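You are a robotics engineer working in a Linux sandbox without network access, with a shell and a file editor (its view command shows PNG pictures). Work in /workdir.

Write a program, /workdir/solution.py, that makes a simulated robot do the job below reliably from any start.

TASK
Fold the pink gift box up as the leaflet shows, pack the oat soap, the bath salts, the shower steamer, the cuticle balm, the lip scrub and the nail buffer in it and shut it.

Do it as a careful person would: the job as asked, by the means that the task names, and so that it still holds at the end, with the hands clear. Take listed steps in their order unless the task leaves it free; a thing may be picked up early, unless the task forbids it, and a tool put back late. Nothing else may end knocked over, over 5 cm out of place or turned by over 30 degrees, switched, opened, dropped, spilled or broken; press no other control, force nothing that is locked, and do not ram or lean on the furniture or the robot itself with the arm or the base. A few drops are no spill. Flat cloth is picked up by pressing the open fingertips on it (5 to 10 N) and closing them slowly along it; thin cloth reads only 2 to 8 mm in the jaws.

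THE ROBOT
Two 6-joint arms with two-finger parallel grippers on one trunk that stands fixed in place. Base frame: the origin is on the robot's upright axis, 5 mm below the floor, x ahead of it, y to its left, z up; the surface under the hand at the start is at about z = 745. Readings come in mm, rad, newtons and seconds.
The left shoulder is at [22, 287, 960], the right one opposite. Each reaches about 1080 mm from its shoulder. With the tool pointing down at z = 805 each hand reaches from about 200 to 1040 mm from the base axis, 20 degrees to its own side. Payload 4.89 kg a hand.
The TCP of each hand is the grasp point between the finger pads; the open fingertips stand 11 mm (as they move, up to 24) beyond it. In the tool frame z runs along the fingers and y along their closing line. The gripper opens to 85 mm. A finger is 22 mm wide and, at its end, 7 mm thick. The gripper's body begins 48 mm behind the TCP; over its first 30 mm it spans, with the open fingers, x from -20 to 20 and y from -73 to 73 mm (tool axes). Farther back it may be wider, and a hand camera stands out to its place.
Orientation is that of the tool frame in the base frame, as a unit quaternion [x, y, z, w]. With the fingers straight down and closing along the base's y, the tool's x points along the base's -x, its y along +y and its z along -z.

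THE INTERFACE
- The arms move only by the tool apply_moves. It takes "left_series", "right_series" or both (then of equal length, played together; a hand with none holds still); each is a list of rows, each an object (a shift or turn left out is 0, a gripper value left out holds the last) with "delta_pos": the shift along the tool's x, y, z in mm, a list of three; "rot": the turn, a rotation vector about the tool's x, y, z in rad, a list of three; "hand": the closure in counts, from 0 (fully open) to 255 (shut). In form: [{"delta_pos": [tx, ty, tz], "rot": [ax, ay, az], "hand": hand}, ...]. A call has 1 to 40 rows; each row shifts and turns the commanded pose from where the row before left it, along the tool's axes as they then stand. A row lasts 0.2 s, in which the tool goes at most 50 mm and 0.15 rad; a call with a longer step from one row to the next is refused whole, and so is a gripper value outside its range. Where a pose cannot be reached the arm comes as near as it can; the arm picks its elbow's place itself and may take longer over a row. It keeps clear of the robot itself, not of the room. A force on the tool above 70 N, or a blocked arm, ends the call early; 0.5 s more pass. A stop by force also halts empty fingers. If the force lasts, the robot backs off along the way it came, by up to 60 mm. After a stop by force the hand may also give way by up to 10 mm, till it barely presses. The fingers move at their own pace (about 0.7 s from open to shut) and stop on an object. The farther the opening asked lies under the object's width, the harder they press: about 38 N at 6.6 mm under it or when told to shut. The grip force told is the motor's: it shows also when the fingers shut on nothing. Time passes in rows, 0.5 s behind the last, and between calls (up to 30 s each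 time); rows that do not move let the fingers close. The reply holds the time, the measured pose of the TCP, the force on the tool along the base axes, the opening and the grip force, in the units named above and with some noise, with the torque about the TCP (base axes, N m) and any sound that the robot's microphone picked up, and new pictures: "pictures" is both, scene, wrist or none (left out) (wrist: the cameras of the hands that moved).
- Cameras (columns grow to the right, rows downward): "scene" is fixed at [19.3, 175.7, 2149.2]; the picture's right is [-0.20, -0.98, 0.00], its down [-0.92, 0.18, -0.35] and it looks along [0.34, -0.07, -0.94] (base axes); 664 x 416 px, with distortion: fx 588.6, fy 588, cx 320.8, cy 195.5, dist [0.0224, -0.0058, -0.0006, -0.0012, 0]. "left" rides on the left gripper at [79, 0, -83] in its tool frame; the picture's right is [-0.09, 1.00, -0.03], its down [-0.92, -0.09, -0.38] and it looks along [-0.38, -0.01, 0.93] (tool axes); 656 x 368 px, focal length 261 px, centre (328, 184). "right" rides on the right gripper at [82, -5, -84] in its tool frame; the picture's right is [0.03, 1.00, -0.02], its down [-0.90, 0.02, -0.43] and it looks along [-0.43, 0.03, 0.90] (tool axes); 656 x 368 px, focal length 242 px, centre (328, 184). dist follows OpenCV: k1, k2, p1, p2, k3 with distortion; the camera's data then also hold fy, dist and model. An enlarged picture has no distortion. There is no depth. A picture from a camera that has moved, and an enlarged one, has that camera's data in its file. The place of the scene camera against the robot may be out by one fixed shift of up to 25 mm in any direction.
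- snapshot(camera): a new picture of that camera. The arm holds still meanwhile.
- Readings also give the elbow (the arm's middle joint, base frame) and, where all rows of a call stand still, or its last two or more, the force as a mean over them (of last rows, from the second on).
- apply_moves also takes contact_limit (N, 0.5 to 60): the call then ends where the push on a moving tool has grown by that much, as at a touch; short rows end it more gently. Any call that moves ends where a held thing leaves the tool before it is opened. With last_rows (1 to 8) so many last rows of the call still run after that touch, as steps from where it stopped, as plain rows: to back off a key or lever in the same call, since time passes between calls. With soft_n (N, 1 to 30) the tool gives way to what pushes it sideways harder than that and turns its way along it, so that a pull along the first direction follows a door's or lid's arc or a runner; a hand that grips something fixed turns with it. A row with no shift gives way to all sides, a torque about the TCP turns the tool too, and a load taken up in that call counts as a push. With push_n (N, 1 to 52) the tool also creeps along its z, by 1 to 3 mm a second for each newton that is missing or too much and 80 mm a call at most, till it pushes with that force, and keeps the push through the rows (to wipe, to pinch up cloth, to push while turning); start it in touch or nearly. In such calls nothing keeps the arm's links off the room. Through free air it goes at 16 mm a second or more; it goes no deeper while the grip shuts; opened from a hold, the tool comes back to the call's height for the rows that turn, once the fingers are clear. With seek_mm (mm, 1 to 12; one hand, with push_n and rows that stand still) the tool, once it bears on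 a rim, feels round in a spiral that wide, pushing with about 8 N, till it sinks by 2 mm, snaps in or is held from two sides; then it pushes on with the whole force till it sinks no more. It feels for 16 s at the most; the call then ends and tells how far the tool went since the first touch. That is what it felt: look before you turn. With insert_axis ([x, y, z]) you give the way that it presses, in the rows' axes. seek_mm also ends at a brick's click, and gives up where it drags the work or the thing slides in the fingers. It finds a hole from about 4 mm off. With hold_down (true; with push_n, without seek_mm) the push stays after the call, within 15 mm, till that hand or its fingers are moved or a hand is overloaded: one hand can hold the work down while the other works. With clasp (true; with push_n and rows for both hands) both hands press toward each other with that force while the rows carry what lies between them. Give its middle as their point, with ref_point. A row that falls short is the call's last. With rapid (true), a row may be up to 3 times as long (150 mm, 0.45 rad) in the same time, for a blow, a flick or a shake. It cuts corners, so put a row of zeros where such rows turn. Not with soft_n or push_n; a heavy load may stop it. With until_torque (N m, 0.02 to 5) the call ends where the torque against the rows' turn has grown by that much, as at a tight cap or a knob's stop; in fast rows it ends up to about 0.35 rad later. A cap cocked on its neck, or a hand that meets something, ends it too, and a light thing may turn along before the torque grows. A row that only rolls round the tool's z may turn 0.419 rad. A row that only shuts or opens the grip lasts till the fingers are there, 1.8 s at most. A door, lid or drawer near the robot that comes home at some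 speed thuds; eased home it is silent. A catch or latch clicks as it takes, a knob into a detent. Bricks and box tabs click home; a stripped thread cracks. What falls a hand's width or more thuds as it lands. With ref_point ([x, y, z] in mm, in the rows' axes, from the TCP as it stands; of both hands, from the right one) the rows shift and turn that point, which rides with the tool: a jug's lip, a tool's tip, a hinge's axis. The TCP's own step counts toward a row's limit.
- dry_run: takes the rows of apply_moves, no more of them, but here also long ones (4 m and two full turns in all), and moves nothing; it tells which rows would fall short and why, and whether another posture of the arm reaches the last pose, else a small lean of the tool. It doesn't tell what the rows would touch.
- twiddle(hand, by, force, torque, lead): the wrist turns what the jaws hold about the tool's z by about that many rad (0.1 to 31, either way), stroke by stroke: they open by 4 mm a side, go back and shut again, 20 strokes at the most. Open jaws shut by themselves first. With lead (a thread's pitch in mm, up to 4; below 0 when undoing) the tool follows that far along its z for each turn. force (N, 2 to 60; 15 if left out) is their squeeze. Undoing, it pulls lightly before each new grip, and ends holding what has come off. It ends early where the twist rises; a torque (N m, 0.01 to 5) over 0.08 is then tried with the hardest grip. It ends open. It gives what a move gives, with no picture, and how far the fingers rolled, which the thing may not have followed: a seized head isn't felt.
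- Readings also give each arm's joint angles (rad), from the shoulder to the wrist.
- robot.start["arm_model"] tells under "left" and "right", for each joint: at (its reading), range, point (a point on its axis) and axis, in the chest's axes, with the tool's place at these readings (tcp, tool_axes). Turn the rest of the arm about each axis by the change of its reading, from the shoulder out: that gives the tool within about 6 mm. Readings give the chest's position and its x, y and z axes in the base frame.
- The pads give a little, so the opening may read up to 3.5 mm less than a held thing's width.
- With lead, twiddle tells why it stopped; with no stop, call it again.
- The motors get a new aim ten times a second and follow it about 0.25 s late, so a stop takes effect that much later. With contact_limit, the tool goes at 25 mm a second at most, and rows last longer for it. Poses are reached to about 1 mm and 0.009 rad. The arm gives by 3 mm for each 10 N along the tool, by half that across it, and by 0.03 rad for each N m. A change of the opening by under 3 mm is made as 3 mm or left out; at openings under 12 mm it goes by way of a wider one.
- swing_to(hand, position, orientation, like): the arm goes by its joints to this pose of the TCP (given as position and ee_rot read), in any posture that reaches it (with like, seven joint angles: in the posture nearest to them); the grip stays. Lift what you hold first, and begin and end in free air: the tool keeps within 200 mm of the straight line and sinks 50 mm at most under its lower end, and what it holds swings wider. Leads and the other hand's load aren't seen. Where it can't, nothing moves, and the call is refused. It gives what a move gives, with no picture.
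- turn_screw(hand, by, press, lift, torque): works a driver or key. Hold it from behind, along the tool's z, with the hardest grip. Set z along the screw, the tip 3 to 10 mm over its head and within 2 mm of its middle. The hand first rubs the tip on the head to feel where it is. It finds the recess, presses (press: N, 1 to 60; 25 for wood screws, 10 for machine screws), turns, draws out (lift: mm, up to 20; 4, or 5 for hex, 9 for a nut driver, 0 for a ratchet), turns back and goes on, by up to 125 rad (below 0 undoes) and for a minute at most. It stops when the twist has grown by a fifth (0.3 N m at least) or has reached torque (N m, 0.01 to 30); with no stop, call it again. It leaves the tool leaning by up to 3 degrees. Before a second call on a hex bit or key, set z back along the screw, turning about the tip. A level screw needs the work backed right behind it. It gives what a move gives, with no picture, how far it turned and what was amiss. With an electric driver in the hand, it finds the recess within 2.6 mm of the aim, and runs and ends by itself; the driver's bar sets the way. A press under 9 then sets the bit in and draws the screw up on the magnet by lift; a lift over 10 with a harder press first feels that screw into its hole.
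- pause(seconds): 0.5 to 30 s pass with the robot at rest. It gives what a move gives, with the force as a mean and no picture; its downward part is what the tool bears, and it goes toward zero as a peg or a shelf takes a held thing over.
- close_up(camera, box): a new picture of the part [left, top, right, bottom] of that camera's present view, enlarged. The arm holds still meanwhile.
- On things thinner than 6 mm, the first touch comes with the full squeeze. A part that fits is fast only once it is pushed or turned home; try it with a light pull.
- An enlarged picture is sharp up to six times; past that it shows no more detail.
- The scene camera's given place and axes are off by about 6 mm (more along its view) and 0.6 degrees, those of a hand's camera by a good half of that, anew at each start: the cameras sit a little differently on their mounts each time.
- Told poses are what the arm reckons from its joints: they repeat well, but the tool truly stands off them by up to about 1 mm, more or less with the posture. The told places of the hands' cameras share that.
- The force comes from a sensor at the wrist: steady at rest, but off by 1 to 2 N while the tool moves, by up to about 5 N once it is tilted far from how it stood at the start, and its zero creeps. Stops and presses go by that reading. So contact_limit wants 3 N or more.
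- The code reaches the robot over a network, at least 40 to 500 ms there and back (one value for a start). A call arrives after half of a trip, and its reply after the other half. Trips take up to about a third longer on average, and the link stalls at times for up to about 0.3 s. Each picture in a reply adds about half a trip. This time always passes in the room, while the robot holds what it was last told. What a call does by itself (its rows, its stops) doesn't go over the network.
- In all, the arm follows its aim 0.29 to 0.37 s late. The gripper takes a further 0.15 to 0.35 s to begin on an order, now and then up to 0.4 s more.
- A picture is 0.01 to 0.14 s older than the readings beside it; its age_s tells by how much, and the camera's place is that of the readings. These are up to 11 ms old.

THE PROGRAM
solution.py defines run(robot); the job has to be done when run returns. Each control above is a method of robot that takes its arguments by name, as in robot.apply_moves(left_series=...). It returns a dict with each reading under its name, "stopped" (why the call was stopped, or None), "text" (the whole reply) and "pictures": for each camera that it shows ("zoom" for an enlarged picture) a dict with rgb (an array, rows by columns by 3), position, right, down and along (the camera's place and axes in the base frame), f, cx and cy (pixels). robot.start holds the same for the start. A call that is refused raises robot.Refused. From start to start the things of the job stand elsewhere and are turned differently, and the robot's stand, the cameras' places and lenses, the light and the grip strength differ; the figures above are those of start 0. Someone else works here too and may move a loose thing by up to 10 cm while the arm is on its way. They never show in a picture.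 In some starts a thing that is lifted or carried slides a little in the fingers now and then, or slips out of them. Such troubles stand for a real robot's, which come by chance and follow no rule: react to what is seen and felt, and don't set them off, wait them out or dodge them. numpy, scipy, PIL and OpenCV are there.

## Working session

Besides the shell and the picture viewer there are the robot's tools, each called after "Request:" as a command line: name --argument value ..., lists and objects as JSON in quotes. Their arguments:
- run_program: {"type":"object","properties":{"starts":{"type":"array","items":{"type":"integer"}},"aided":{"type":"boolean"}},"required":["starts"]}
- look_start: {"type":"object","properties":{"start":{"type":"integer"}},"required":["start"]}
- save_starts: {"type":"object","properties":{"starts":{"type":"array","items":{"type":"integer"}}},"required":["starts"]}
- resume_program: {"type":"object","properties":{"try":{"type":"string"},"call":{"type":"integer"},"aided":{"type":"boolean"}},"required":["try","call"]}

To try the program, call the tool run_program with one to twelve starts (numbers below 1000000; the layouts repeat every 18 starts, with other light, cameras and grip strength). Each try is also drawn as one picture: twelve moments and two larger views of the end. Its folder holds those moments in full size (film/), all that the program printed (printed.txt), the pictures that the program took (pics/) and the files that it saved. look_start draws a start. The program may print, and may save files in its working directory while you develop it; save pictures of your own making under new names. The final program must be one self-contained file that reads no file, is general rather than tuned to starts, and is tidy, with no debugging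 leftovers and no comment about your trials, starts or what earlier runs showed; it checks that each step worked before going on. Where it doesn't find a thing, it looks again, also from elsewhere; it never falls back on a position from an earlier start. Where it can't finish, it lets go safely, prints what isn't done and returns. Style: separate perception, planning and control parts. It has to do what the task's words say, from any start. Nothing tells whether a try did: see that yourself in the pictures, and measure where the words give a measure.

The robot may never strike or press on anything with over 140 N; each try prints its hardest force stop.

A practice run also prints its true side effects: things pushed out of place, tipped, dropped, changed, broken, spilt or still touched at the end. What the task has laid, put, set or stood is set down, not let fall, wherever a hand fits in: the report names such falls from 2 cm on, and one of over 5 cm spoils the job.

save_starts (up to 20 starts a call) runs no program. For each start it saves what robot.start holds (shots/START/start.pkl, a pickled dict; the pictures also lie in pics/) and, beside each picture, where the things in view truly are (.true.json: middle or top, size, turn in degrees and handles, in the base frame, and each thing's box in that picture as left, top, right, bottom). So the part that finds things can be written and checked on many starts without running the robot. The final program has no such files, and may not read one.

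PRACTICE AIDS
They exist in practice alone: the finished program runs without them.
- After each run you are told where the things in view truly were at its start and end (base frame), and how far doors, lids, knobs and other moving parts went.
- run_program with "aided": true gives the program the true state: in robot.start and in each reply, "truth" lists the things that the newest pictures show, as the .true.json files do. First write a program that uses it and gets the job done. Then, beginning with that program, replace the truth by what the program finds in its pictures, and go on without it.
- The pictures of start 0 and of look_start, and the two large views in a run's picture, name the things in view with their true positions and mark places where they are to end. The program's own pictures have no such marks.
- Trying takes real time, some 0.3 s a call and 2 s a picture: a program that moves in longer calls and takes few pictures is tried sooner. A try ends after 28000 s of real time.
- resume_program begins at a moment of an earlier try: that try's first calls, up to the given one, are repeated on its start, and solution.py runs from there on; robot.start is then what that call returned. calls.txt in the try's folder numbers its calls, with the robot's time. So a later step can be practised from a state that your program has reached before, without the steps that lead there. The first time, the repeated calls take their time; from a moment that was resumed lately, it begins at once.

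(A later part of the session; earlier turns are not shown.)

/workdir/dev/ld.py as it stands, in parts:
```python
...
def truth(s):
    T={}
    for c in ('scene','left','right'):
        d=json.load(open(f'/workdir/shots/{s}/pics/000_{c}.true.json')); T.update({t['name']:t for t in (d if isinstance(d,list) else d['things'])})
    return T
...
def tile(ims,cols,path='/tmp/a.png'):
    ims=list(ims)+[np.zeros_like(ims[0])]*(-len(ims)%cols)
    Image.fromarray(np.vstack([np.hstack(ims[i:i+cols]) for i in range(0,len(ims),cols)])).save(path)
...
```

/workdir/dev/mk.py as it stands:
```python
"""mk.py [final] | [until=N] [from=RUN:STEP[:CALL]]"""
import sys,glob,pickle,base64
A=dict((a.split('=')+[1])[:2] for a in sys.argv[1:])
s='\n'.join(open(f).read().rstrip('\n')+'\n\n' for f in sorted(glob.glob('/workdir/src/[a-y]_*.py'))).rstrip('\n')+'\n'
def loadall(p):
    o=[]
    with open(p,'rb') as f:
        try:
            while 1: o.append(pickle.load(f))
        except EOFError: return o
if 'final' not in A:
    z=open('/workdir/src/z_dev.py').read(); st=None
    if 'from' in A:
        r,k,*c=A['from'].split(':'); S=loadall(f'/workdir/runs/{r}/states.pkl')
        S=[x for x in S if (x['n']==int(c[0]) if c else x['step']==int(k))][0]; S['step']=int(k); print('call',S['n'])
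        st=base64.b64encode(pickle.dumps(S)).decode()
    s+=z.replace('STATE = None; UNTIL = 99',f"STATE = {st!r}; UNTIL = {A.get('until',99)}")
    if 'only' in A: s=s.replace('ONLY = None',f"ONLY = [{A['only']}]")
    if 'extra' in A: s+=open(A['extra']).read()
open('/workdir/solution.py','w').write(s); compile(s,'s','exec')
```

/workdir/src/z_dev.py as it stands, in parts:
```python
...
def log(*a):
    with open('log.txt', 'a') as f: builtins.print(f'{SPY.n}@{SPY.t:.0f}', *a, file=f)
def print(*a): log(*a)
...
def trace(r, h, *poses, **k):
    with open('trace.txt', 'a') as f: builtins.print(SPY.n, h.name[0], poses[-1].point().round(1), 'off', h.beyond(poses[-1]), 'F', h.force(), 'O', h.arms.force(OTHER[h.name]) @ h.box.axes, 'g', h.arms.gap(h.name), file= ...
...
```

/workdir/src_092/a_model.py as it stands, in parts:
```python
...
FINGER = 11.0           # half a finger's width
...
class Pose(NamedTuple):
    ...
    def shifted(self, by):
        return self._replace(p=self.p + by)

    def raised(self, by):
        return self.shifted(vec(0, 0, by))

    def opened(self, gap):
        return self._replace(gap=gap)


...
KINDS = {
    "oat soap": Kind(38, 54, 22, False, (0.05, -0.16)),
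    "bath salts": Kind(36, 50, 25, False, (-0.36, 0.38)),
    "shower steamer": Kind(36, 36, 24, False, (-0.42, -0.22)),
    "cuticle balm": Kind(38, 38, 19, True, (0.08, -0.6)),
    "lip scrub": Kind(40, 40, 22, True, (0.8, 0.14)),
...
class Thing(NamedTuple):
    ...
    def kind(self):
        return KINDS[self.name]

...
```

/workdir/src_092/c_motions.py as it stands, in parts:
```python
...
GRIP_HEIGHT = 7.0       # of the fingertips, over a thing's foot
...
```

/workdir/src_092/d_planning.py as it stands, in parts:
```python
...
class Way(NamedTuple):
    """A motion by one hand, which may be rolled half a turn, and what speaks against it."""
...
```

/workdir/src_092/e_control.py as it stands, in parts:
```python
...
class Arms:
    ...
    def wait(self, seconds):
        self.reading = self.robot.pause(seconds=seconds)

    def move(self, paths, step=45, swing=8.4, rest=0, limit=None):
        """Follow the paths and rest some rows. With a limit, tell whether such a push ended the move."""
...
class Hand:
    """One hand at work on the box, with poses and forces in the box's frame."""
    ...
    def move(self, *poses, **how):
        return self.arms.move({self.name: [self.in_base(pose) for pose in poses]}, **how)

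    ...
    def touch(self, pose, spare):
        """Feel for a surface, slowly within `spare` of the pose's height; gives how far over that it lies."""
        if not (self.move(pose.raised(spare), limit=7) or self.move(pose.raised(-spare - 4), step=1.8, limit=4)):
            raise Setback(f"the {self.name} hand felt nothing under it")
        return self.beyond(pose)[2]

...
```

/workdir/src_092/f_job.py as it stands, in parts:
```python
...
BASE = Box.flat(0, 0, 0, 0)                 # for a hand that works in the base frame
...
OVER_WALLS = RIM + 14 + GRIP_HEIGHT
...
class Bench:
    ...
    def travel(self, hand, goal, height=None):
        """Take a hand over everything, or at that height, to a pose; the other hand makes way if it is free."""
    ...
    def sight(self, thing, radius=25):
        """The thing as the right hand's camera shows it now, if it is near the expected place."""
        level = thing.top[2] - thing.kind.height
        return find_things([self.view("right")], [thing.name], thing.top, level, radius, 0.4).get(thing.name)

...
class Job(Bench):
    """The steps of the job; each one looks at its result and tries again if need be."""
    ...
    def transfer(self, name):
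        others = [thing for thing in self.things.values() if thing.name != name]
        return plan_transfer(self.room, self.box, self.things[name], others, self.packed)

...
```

View /workdir/runs/092_start3002/film.png

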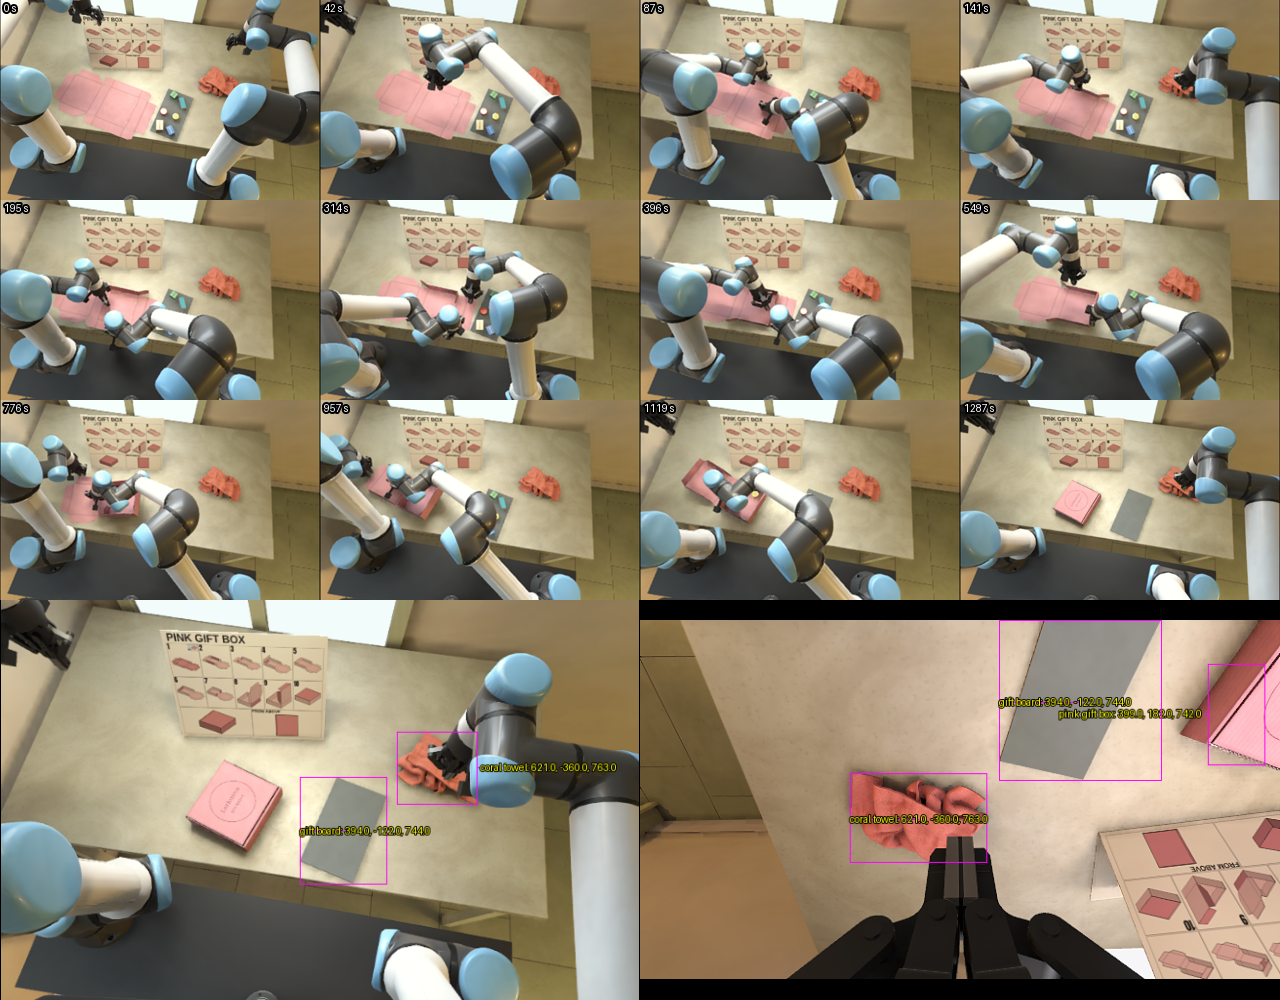

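```bash
cd /workdir; cat > /tmp/v.py <<'E'
exec(open('dev/ld.py').read())
ims=[cv2.resize(np.array(Image.open(f'runs/092_start3002/pics/{n}_right.png').convert('RGB'))[:,100:550],None,fx=.75,fy=.75) for n in (487,495,506,508,515,527,529,536,547,549,556,568,570,577,588,590,597,609)]
tile(ims,6)
E
python3 /tmp/v.py; grep -n -E "^(9[0-9]|10[0-9]) " runs/094_start3002/trace.txt | cut -c1-150
```

```text
45:92 r [ 501.6 -114.4  811.1] off [0.2 0.7 0. ] F [ 0.1 -0.4  0.6] O [-0.1 -0.3  0.2] g 50.0
46:93 r [ 501.6 -114.4  786.1] off [-0.1  0.6 -0.6] F [0.3 0.1 0.8] O [ 0.  -0.1  0.4] g 50.0
47:94 r [ 501.6 -114.4  750.1] off [ 0.3  1.  -0.3] F [-0.7  0.1  1.2] O [ 0.  -0.2  0.4] g 50.0
48:95 r [ 501.6 -114.4  734.1] off [-0.   1.   9.3] F [-0.5  0.4  1.2] O [ 0.1 -0.1  0.5] g 50.0
49:96 r [ 501.6 -114.4  750.4] off [-0.  1.  0.] F [-0.7  0.   0.8] O [ 0.1 -0.3  0.5] g 50.0
50:97 r [ 501.6 -114.4  750.4] off [-0.   1.   0.4] F [-0.6 -0.1  1.4] O [ 0.1 -0.1  0.4] g 31.6
51:99 r [ 501.6 -114.4  784.4] off [-0.3  0.8  0.1] F [-0.2  0.5 -0.4] O [ 0.  -0.3  0.5] g 31.6
52:102 r [342.2 224.2 782.8] off [-0.9  0.   0.6] F [-0.6 -0.1  0.1] O [0.2 0.3 0.5] g 31.6
53:103 r [336.3 225.5 782.8] off [-0.8 -0.1  0.6] F [-0.1  0.5  0.5] O [0.1 0.2 0.6] g 31.6
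54:104 r [336.3 225.5 752.8] off [-0.7  0.1  0.4] F [-0.6  0.4  0.8] O [0.2 0.2 0.6] g 31.6
55:105 r [336.3 225.5 738.8] off [-0.5  0.2  8.3] F [-0.9  0.5  1.2] O [0.1 0.2 0.5] g 31.6
56:106 r [342.2 224.2 748.1] off [-1.1  0.2  0.3] F [-0.7  0.7  0.3] O [0.  0.3 0.4] g 31.6
57:107 r [342.2 224.2 748.1] off [-1.3  0.3  0.2] F [-1.   0.8  0.7] O [0.2 0.2 0.6] g 41.6
58:108 r [342.2 224.2 817.8] off [-1.1  0.2  0.1] F [-0.2  0.4  0. ] O [0.  0.3 0.5] g 41.6
```

View /tmp/a.png

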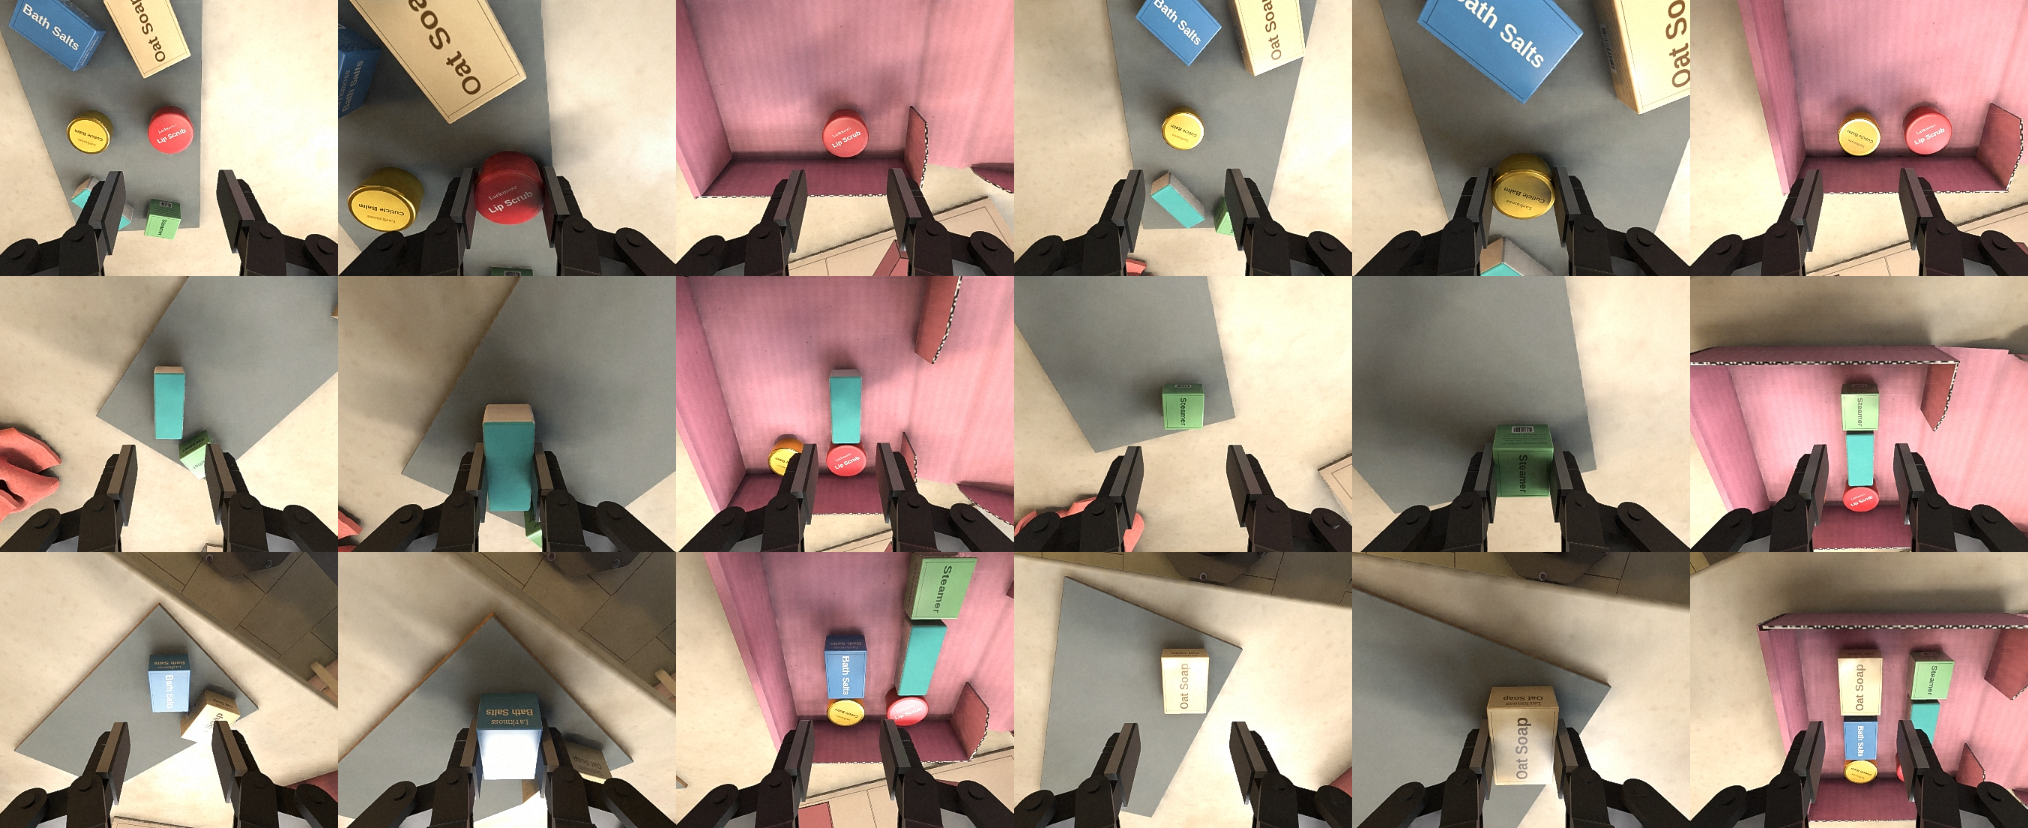

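```bash
cd /workdir; grep -n "asked_gap\|holds(" src/*.py; sed -n '/^def waypoints/,/^def /p;/^def route/,/^def /p' src/d_planning.py | head -75; cat > /tmp/x_hard.py <<'E'

_take = take_hold
def take_hold(hand, pick, kind):
    g = _take(hand, pick, kind)
    if kind == KINDS['shower steamer']:
        for i in range(5):
            hand.move(g, rest=3); hand.move(g.opened(0), rest=8)
            log(f"  HARD gap{hand.arms.gap(hand.name)} F{hand.arms.reading['right_grasp_force']}")
    else:
        w = hand.arms.gap(hand.name)
        for first in (w + 6, w + 7, w + 8):
            hand.move(g, rest=3); o = []
            for gap in np.arange(first, w - 5, -3.0):
                hand.move(g.opened(gap)); o.append(f"{gap:.1f}:{hand.arms.gap(hand.name)}/{hand.arms.reading['right_grasp_force']}")
            log('  STEPS', kind.width, kind.length, *o)
        hand.move(g.opened(0), rest=3)
    return g
E
python3 dev/mk.py only=0,7 extra=/tmp/x_hard.py
```

```text
src/d_planning.py:229:def board_holds(box, place, things):
src/e_control.py:25:        self.asked_gap = dict.fromkeys(HANDS, OPEN)
src/e_control.py:38:    def holds(self, hand):
src/e_control.py:39:        return self.asked_gap[hand] == 0 and self.gap(hand) > 12
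src/e_control.py:98:            gap = self.asked_gap[hand] = pose.gap
src/e_control.py:309:        if not hand.arms.holds(hand.name):
src/f_job.py:221:            self.slide(place, [side], board_holds(self.box, place, self.things.values()))
src/f_job.py:312:        if not self.arms.holds("right"):
src/f_job.py:330:        if self.arms.holds("right"):
def waypoints(starts, paths, step, swing):
    """The paths of one or both hands, cut into common rows of at most that step and swing."""
    tracks = {hand: [starts[hand]] for hand in paths}
    for goals in zip(*paths.values()):
        legs = [(track, track[-1], goal, Rotation.from_matrix(track[-1].R.T @ goal.R).as_rotvec(degrees=True))
                for track, goal in zip(tracks.values(), goals)]
        count = 1 + int(max(max(np.linalg.norm(goal.p - start.p) / step, np.linalg.norm(by) / swing)
                            for _, start, goal, by in legs))
        for track, start, goal, by in legs:
            track += [Pose(start.p + (goal.p - start.p) * share, start.R @ turn(by, share), goal.gap)
                      for share in np.arange(1, count + 1) / count]
    return {hand: track[1:] for hand, track in tracks.items()}


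def route(room, hand, start, goal, level, other):
def route(room, hand, start, goal, level, other):
    """A way up, across over that level and down, and how far it keeps from the other arm's pose."""
    def lifted(pose, z):
        return pose.raised(max(0, z - Arm(hand, pose.p, pose.R).points(HAND_CORNERS)[:, 2].min())).opened(None)

    def along(poses):
        return Arm(hand, *stack(waypoints({hand: poses[0]}, {hand: poses[1:]}, 30, 6)[hand]))

    upright = rz(Arm(hand, *stack([start, goal])).yaw.mean()) @ DOWN
    obstacle, options = Arm(OTHER[hand], other.p, other.R), []
    for aside, extra in itertools.product((0, 120), (0, 80, 200)):
        first, last = lifted(start, level + extra), lifted(goal, level + extra)
        middle = (first.p + last.p) / 2 + (0, aside * np.sign(SHOULDERS[hand][1]), 0)
        for between in [[]] + [[Pose(middle, R)] for R in (upright, first.R, last.R)]:
            path = [first, *between, last.opened(goal.gap), goal]
            clearance = along([start] + path).clearance(obstacle)
            lack = min(clearance - AMPLE, 0) + min(room.margin(along(path[:-1])).min(), 0)
            if lack == 0:
                return path, clearance
            options.append((lack - 0.1 * len(options), path, clearance))
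    return max(options, key=lambda option: option[0])[1:]


# ====================================================== planning: hands and places

class Way(NamedTuple):
    """A motion by one hand, which may be rolled half a turn, and what speaks against it."""
    hand: str
    motion: object
    flipped: bool = False
    cost: float = 0.0

    def pose(self, local):
        return local._replace(R=local.R @ rz(180)) if self.flipped else local

    def poses(self):
        return [self.pose(pose) for pose in self.motion.poses()]


class Hold(NamedTuple):
    """A pose in which the other hand presses on the box meanwhile."""
    pose: Pose
    force: float
    cost: float = 0.0


class Task(NamedTuple):
    """The ways to do a step, the holds for it, and the folds that the box passes through."""
    ways: list
    holds: list = []
    passes: list = []


def either_roll(hand, motion, cost=0):
```

Request:
run_program --starts '[3002]' --aided true

```text
start 3002: the program ran to its end; ended at 470 s after 264 calls; force stops 0; side effects: gift steamer broken; picture: runs/095_start3002/film.png
truly, at the start (base frame, mm): pink gift box middle [383.0, 185.0, 742.0], turned -12.0 degrees; oat soap middle [314.0, -64.0, 758.0], turned 99.0 degrees; pink gift box inside top [383.0, 186.0, 743.0], turned -12.0 degrees; bath salts middle [296.0, -124.0, 759.0], turned -55.0 degrees; shower steamer middle [500.0, -114.0, 758.0], turned -29.0 degrees; cuticle balm middle [377.0, -142.0, 756.0], turned -129.0 degrees; lip scrub middle [394.0, -73.0, 757.0], turned 99.0 degrees; nail buffer middle [461.0, -168.0, 758.0], turned -67.0 degrees; coral towel middle [621.0, -360.0, 763.0], its own corners [[579.0, -247.0, 747.0], [542.0, -356.0, 747.0], [523.0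, -475.0, 748.0], [611.0, -266.0, 784.0]], 29% lying open; gift box leaflet middle [721.0, 200.0, 874.0], turned -82.0 degrees; pink gift box right lid wing middle [543.0, 387.0, 742.0], turned to 0.0 degrees (shut 90.0, open 0.0); pink gift box right back ear middle [526.0, 271.0, 742.0], turned to 0.0 degrees (shut 90.0, open 0.0); pink gift box right side middle [502.0, 159.0, 742.0], turned to 0.0 degrees (shut 90.0, open 0.0); pink gift box lid middle [432.0, 407.0, 742.0], turned to 0.0 degrees (shut 90.0, open 0.0); pink gift box back wall middle [408.0, 298.0, 742.0], turned to -0.0 degrees (shut 90.0, open 0.0); pink gift box lid flap middle [455.0, 513.0, 742.0], turned to 0.0 degrees (shut 90.0, open 0.0)
truly, at the end (base frame, mm): pink gift box middle [383.0, 185.0, 742.0], turned -12.0 degrees; oat soap middle [390.0, 154.0, 754.0], turned 78.0 degrees; pink gift box inside top [383.0, 186.0, 743.0], turned -12.0 degrees; bath salts middle [335.0, 166.0, 756.0], turned -102.0 degrees; shower steamer middle [342.0, 224.0, 755.0], turned -12.0 degrees; cuticle balm middle [439.0, 144.0, 752.0], turned -125.0 degrees; lip scrub middle [448.0, 202.0, 753.0], turned 99.0 degrees; nail buffer middle [394.0, 213.0, 754.0], turned -102.0 degrees; coral towel middle [621.0, -360.0, 763.0], its own corners [[579.0, -247.0, 747.0], [542.0, -356.0, 747.0], [523.0, -475.0, 748.0], [611.0, -266.0, 784.0]], 29% lying open; gift board middle [394.0, -122.0, 744.0], turned -103.0 degrees; pink gift box lid flap middle [455.0, 513.0, 742.0], turned to 0.0 degrees (shut 90.0, open 0.0); pink gift box lid middle [432.0, 407.0, 742.0], turned to -0.0 degrees (shut 90.0, open 0.0); pink gift box right lid wing middle [543.0, 387.0, 742.0], turned to 0.0 degrees (shut 90.0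, open 0.0)
truly, parts that move: pink gift box right lid wing turns from 90 (shut) to 0 (open) degrees: 0 at the start, 0 to 0 on the way, 0 at the end; pink gift box right back ear turns from 90 (shut) to 0 (open) degrees: 0 at the start, 0 to 0 on the way, 0 at the end; pink gift box right side turns from 90 (shut) to 0 (open) degrees: 0 at the start, 0 to 0 on the way, 0 at the end; pink gift box lid turns from 90 (shut) to 0 (open) degrees: 0 at the start, 0 to 0 on the way, -0 at the end; pink gift box back wall turns from 90 (shut) to 0 (open) degrees: -0 at the start, -0 to -0 on the way, 0 at the end; pink gift box lid flap turns from 90 (shut) to 0 (open) degrees: 0 at the start, 0 to 0 on the way, 0 at the end; pink gift box front wall turns from 90 (shut) to 0 (open) degrees: -0 at the start, -0 to -0 on the way, 0 at the end; pink gift box left side turns from 90 (shut) to 0 (open) degrees: 0 at the start, 0 to 0 on the way, 0 at the end
['180@323 setback with the bath salts: the grip was amiss\n']
```

```bash
cd /workdir; grep -h -E "HARD|STEPS|GRIP|TXT|STOP" runs/095_*/log.txt | cut -c1-220
```

```text
37@81   GRIP 40 gap39.2 F41.8
42@90   STEPS 40 40 45.2:45.6/0.0 42.2:42.4/0.1 39.2:39.2/0.1 36.2:39.2/18.7
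47@99   STEPS 40 40 46.2:46.8/0.0 43.2:44.0/0.1 40.2:40.7/0.1 37.2:39.2/40.3
53@109   STEPS 40 40 47.2:47.6/0.0 44.2:44.4/0.2 41.2:41.6/0.0 38.2:39.2/0.9 35.2:39.2/20.5
74@141   GRIP 38 gap36.8 F41.7
79@150   STEPS 38 38 42.8:43.3/0.0 39.8:40.0/0.2 36.8:37.2/0.1 33.8:36.8/17.0
84@159   STEPS 38 38 43.8:43.5/0.0 40.8:40.7/0.0 37.8:37.7/0.1 34.8:36.8/19.9
90@169   STEPS 38 38 44.8:44.4/0.1 41.8:41.6/0.1 38.8:38.4/0.0 35.8:36.8/3.2 32.8:36.8/21.4
111@201   GRIP 24 gap25.2 F42.1
116@209   STEPS 24 60 31.2:31.2/0.0 28.2:28.0/0.0 25.2:25.2/0.4 22.2:25.2/17.5
122@220   STEPS 24 60 32.2:32.3/0.0 29.2:29.5/0.1 26.2:26.5/0.1 23.2:25.2/19.8 20.2:25.2/24.9
128@230   STEPS 24 60 33.2:33.2/0.1 30.2:30.4/0.1 27.2:27.2/0.1 24.2:25.2/3.3 21.2:25.2/21.8
149@263   TXT heard: crack
149@263   GRIP 36 gap30.0 F42.4
151@268   HARD gap30.0 F41.3
153@274   HARD gap30.0 F42.0
155@279   HARD gap30.0 F41.9
157@285   HARD gap30.0 F42.4
159@290   HARD gap30.0 F41.8
197@359   GRIP 38 gap34.9 F38.2
202@367   STEPS 38 54 40.9:41.6/0.1 37.9:38.4/0.0 34.9:36.0/1.1 31.9:35.1/18.9
207@376   STEPS 38 54 41.9:42.4/0.0 38.9:39.2/0.1 35.9:36.4/0.0 32.9:35.1/13.8
213@387   STEPS 38 54 42.9:43.5/0.0 39.9:40.5/0.0 36.9:36.4/0.0 33.9:35.6/6.0 30.9:35.1/20.4
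234@419   GRIP 36 gap30.4 F41.6
239@427   STEPS 36 50 36.4:36.0/0.1 33.4:32.8/0.0 30.4:30.8/2.9 27.4:30.4/16.9
244@436   STEPS 36 50 37.4:37.7/0.1 34.4:34.9/0.1 31.4:31.6/0.1 28.4:30.8/12.6
250@446   STEPS 36 50 38.4:38.8/0.0 35.4:36.0/0.1 32.4:32.1/0.1 29.4:30.8/5.8 26.4:30.4/21.7
```

```bash
cd /workdir; cat > /tmp/x_hard.py <<'E'

_sq = take_hold
def take_hold(hand, pick, kind):
    hand.move(pick.raised(60)); hand.move(pick.raised(35))
    ground = hand.touch(pick.raised(FINGER * abs(pick.R[2, 0]) - GRIP_HEIGHT), 6)
    g = pick.raised(ground); hand.move(g, step=5)
    F = lambda: hand.arms.reading['right_grasp_force']
    for i in range(9):
        hand.move(g); o = []
        for gap in np.arange(g.gap - 15 - i / 3, 15, -3.0):
            hand.move(g.opened(gap)); o.append(f"{hand.arms.gap(hand.name) - gap:.1f}:{F()}")
            if hand.arms.gap(hand.name) - gap > 2.3: break
        hand.arms.wait(1); w = hand.arms.gap(hand.name)
        log('  STEPS', kind.width, w, *o[-2:], F())
    o = []
    for i in range(6):
        hand.move(g.opened(w + 3 + i)); hand.move(g.opened(w - 4)); o.append(F()); hand.arms.wait(1); o.append(F())
    log('  TWO', *o)
    hand.move(g); hand.move(g.raised(80))
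    return g
def pack(j):
    for name in ('shower steamer', 'lip scrub'):
        hand, pick = Hand(j.arms, BASE, Way("right", None)), j.transfer(name).pick
        j.travel("right", pick.shifted(-75 * pick.R[:, 2]), OVER_WALLS)
        j.things[name] = j.sight(j.things[name])
        take_hold(hand, j.transfer(name).pick, KINDS[name])
Job.pack = pack
E
python3 dev/mk.py only=0,7 extra=/tmp/x_hard.py
```

```text
(no output)
```

Request:
run_program --starts '[3002]' --aided true

```text
start 3002: the program ran to its end; ended at 265 s after 153 calls; force stops 0; side effects: none; picture: runs/096_start3002/film.png
truly, at the start (base frame, mm): pink gift box middle [383.0, 185.0, 742.0], turned -12.0 degrees; oat soap middle [314.0, -64.0, 758.0], turned 99.0 degrees; pink gift box inside top [383.0, 186.0, 743.0], turned -12.0 degrees; bath salts middle [296.0, -124.0, 759.0], turned -55.0 degrees; shower steamer middle [500.0, -114.0, 758.0], turned -29.0 degrees; cuticle balm middle [377.0, -142.0, 756.0], turned -129.0 degrees; lip scrub middle [394.0, -73.0, 757.0], turned 99.0 degrees; nail buffer middle [461.0, -168.0, 758.0], turned -67.0 degrees; coral towel middle [621.0, -360.0, 763.0], its own corners [[579.0, -247.0, 747.0], [542.0, -356.0, 747.0], [523.0, -475.0, 748.0], [611.0, -266.0, 784.0]], 29% lying open; gift box leaflet middle [721.0, 200.0, 874.0], turned -82.0 degrees; pink gift box right lid wing middle [543.0, 387.0, 742.0], turned to 0.0 degrees (shut 90.0, open 0.0); pink gift box right back ear middle [526.0, 271.0, 742.0], turned to 0.0 degrees (shut 90.0, open 0.0); pink gift box right side middle [502.0, 159.0, 742.0], turned to 0.0 degrees (shut 90.0, open 0.0); pink gift box lid middle [432.0, 407.0, 742.0], turned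 to 0.0 degrees (shut 90.0, open 0.0); pink gift box back wall middle [408.0, 298.0, 742.0], turned to -0.0 degrees (shut 90.0, open 0.0); pink gift box lid flap middle [455.0, 513.0, 742.0], turned to 0.0 degrees (shut 90.0, open 0.0)
truly, at the end (base frame, mm): pink gift box middle [383.0, 185.0, 742.0], turned -12.0 degrees; oat soap middle [314.0, -64.0, 758.0], turned 99.0 degrees; pink gift box inside top [383.0, 186.0, 743.0], turned -12.0 degrees; bath salts middle [296.0, -124.0, 759.0], turned -55.0 degrees; shower steamer middle [499.0, -114.0, 758.0], turned -29.0 degrees; cuticle balm middle [377.0, -142.0, 756.0], turned -129.0 degrees; lip scrub middle [394.0, -72.0, 757.0], turned 99.0 degrees; nail buffer middle [461.0, -168.0, 758.0], turned -67.0 degrees; coral towel middle [621.0, -360.0, 763.0], its own corners [[579.0, -247.0, 747.0], [542.0, -356.0, 747.0], [523.0, -475.0, 748.0], [611.0, -266.0, 784.0]], 29% lying open; gift board middle [394.0, -122.0, 744.0], turned -103.0 degrees; pink gift box lid flap middle [455.0, 513.0, 742.0], turned to 0.0 degrees (shut 90.0, open 0.0); pink gift box lid middle [432.0, 407.0, 742.0], turned to -0.0 degrees (shut 90.0, open 0.0); pink gift box right lid wing middle [543.0, 387.0, 742.0], turned to 0.0 degrees (shut 90.0, open 0.0)
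truly, parts that move: pink gift box right lid wing turns from 90 (shut) to 0 (open) degrees: 0 at the start, 0 to 0 on the way, 0 at the end; pink gift box right back ear turns from 90 (shut) to 0 (open) degrees: 0 at the start, 0 to 0 on the way, 0 at the end; pink gift box right side turns from 90 (shut) to 0 (open) degrees: 0 at the start, 0 to 0 on the way, 0 at the end; pink gift box lid turns from 90 (shut) to 0 (open) degrees: 0 at the start, 0 to 0 on the way, -0 at the end; pink gift box back wall turns from 90 (shut) to 0 (open) degrees: -0 at the start, -0 to -0 on the way, -0 at the end; pink gift box lid flap turns from 90 (shut) to 0 (open) degrees: 0 at the start, 0 to 0 on the way, 0 at the end; pink gift box front wall turns from 90 (shut) to 0 (open) degrees: -0 at the start, -0 to -0 on the way, 0 at the end; pink gift box left side turns from 90 (shut) to 0 (open) degrees: 0 at the start, 0 to 0 on the way, 0 at the end
[]
```

```bash
cd /workdir; grep -h -E "TWO|STEPS|GRIP|TXT|STOP" runs/096_*/log.txt | cut -c1-220
```

```text
37@77   STEPS 36 33.6 2.2:13.1 4.8:23.1 23.7
41@84   STEPS 36 34.0 0.4:0.0 2.5:9.9 10.5
45@90   STEPS 36 34.0 0.2:0.0 2.8:12.7 12.5
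49@96   STEPS 36 34.0 0.6:0.1 3.2:15.0 15.4
53@103   STEPS 36 33.6 0.9:1.1 3.1:17.5 17.2
57@110   STEPS 36 33.6 0.8:4.0 3.4:20.4 20.8
61@115   STEPS 36 33.6 1.2:4.3 3.8:20.2 20.2
64@120   STOP stopped in row 1 (right hand): the held thing left the tool; the commanded pose is now the measured one
66@123   STEPS 36 33.2 1.1:28.0 3.7:20.2 19.9
70@130   STEPS 36 32.3 0.6:16.7 3.1:16.7 17.1
88@162   TWO 21.5 21.9 25.2 24.9 22.6 22.0 24.5 24.7 21.3 21.6 22.0 22.0
101@182   STEPS 40 38.8 0.2:1.0 3.2:17.3 17.3
105@188   STEPS 40 38.8 0.5:0.2 3.5:20.4 20.0
109@194   STEPS 40 38.8 0.9:3.0 3.9:21.5 21.5
113@200   STEPS 40 38.8 1.2:3.1 4.2:22.5 21.4
116@204   STOP stopped in row 1 (right hand): the held thing left the tool; the commanded pose is now the measured one
118@207   STEPS 40 38.8 1.5:27.9 4.5:25.5 25.7
122@214   STEPS 40 38.8 1.9:19.8 4.9:24.6 24.3
126@220   STEPS 40 38.8 2.2:19.4 5.2:24.7 24.4
129@225   STEPS 40 38.8 2.5:19.8 19.9
132@230   STEPS 40 38.8 2.9:19.8 20.1
150@259   TWO 21.4 22.2 21.5 22.0 22.0 22.2 22.6 22.7 19.8 20.1 21.9 22.0
```

```bash
cd /workdir; cat > /tmp/w.py <<'E'
exec(open('dev/ld.py').read())
import collections
D=collections.defaultdict(list)
for r in sorted(glob.glob('runs/087_*')+glob.glob('runs/078_*')+glob.glob('runs/094_*')):
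    s=int(r.split('start')[1]); T=truth(s%18)
    tr={int(l.split()[0]):float(l.split()[-1]) for l in open(r+'/trace.txt')}
    for l in open(r+'/log.txt'):
        m=re.match(r'(\d+)@\d+\s+things (\w+):[\d.]+\S*$',l)
        if not m: continue
        n=int(m[1]); name=[k for k in KINDS if m[2] in k][0]
        if all(n+i in tr for i in range(1,7)) and name in T and tr[n+6]<tr[n+5]-6:
            D[m[2]].append((tr[n+3]-16-min(T[name]['size'][:2]), tr[n+6]-min(T[name]['size'][:2]), tr[n+3]-16-tr[n+6]))
for k,v in D.items():
    v=np.array(v); print(k,len(v),'seen-true',np.sort(v[:,0])); print('   read-true',np.sort(v[:,1]))
print([ (k,truth(14)[k]['size']) for k in KINDS])
E
python3 /tmp/w.py
```

```text
soap 24 seen-true [-2.9 -0.4 -0.2 -0.1  0.   0.   0.   0.2  0.2  0.4  0.4  0.4  0.4  0.4  0.6  0.6  0.6  0.6  0.7  0.7  0.9  1.   1.   1.3]
   read-true [-37.   -4.   -2.   -1.6  -1.6  -1.5  -1.3  -1.2  -1.2  -1.2  -1.2  -1.1  -1.1  -1.   -1.   -0.9  -0.9  -0.6  -0.6  -0.6  -0.6  -0.4  -0.3   0. ]
scrub 21 seen-true [-3.5 -3.3 -2.8 -2.7 -2.3 -2.2 -1.9 -1.7 -1.7 -1.6 -1.5 -1.4 -1.4 -1.  -0.5 -0.2  0.   0.2  0.2  0.2  1. ]
   read-true [-0.8 -0.6 -0.6 -0.6 -0.6 -0.5 -0.5 -0.4 -0.3 -0.3 -0.3 -0.2 -0.2 -0.2 -0.2 -0.2 -0.1  0.   0.1  0.1  0.2]
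salts 21 seen-true [-0.4 -0.2  0.3  0.4  0.4  0.5  0.5  0.5  0.6  0.6  0.6  0.7  0.7  0.8  1.   1.1  1.2  1.3  1.4  1.8  1.8]
   read-true [-2.6 -2.2 -1.5 -1.3 -1.  -1.  -0.9 -0.8 -0.6 -0.6 -0.4 -0.4 -0.4 -0.4 -0.4 -0.3 -0.2 -0.2 -0.2 -0.2  0.2]
steamer 22 seen-true [-1.6 -1.2 -1.  -0.8 -0.7 -0.4 -0.2 -0.1  0.   0.   0.1  0.1  0.4  0.4  0.7  0.7  0.7  0.9  1.4  1.6  1.6  1.7]
   read-true [-3.4 -1.6 -1.2 -0.9 -0.9 -0.8 -0.8 -0.8 -0.8 -0.8 -0.8 -0.6 -0.6 -0.5 -0.5 -0.4 -0.4 -0.4 -0.4 -0.4 -0.3 -0.2]
balm 22 seen-true [-4.6 -3.8 -3.8 -3.6 -3.6 -3.4 -3.1 -3.  -3.  -2.9 -2.8 -2.8 -2.5 -2.5 -2.4 -2.2 -2.  -1.8 -1.4 -1.2 -0.9 -0.4]
   read-true [-39.   -1.2  -1.   -1.   -0.9  -0.8  -0.8  -0.6  -0.6  -0.6  -0.6  -0.5  -0.4  -0.4  -0.2  -0.2  -0.1   0.    0.    0.1   0.1   0.2]
buffer 22 seen-true [-1.3 -1.  -0.9 -0.8 -0.7 -0.6 -0.2 -0.2 -0.2  0.   0.   0.   0.1  0.2  0.4  0.6  0.6  0.8  1.   1.   1.3  1.4]
   read-true [-0.7 -0.6 -0.6 -0.4 -0.4 -0.2 -0.2 -0.2 -0.2 -0.2 -0.2 -0.1 -0.1 -0.1  0.   0.   0.1  0.2  0.4  0.4  0.6  0.6]
[('oat soap', [38.0, 54.0, 23.0]), ('bath salts', [33.0, 46.0, 25.0]), ('shower steamer', [35.0, 35.0, 23.0]), ('cuticle balm', [37.0, 37.0, 19.0]), ('lip scrub', [39.0, 39.0, 21.0]), ('nail buffer', [25.0, 64.0, 22.0])]
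```

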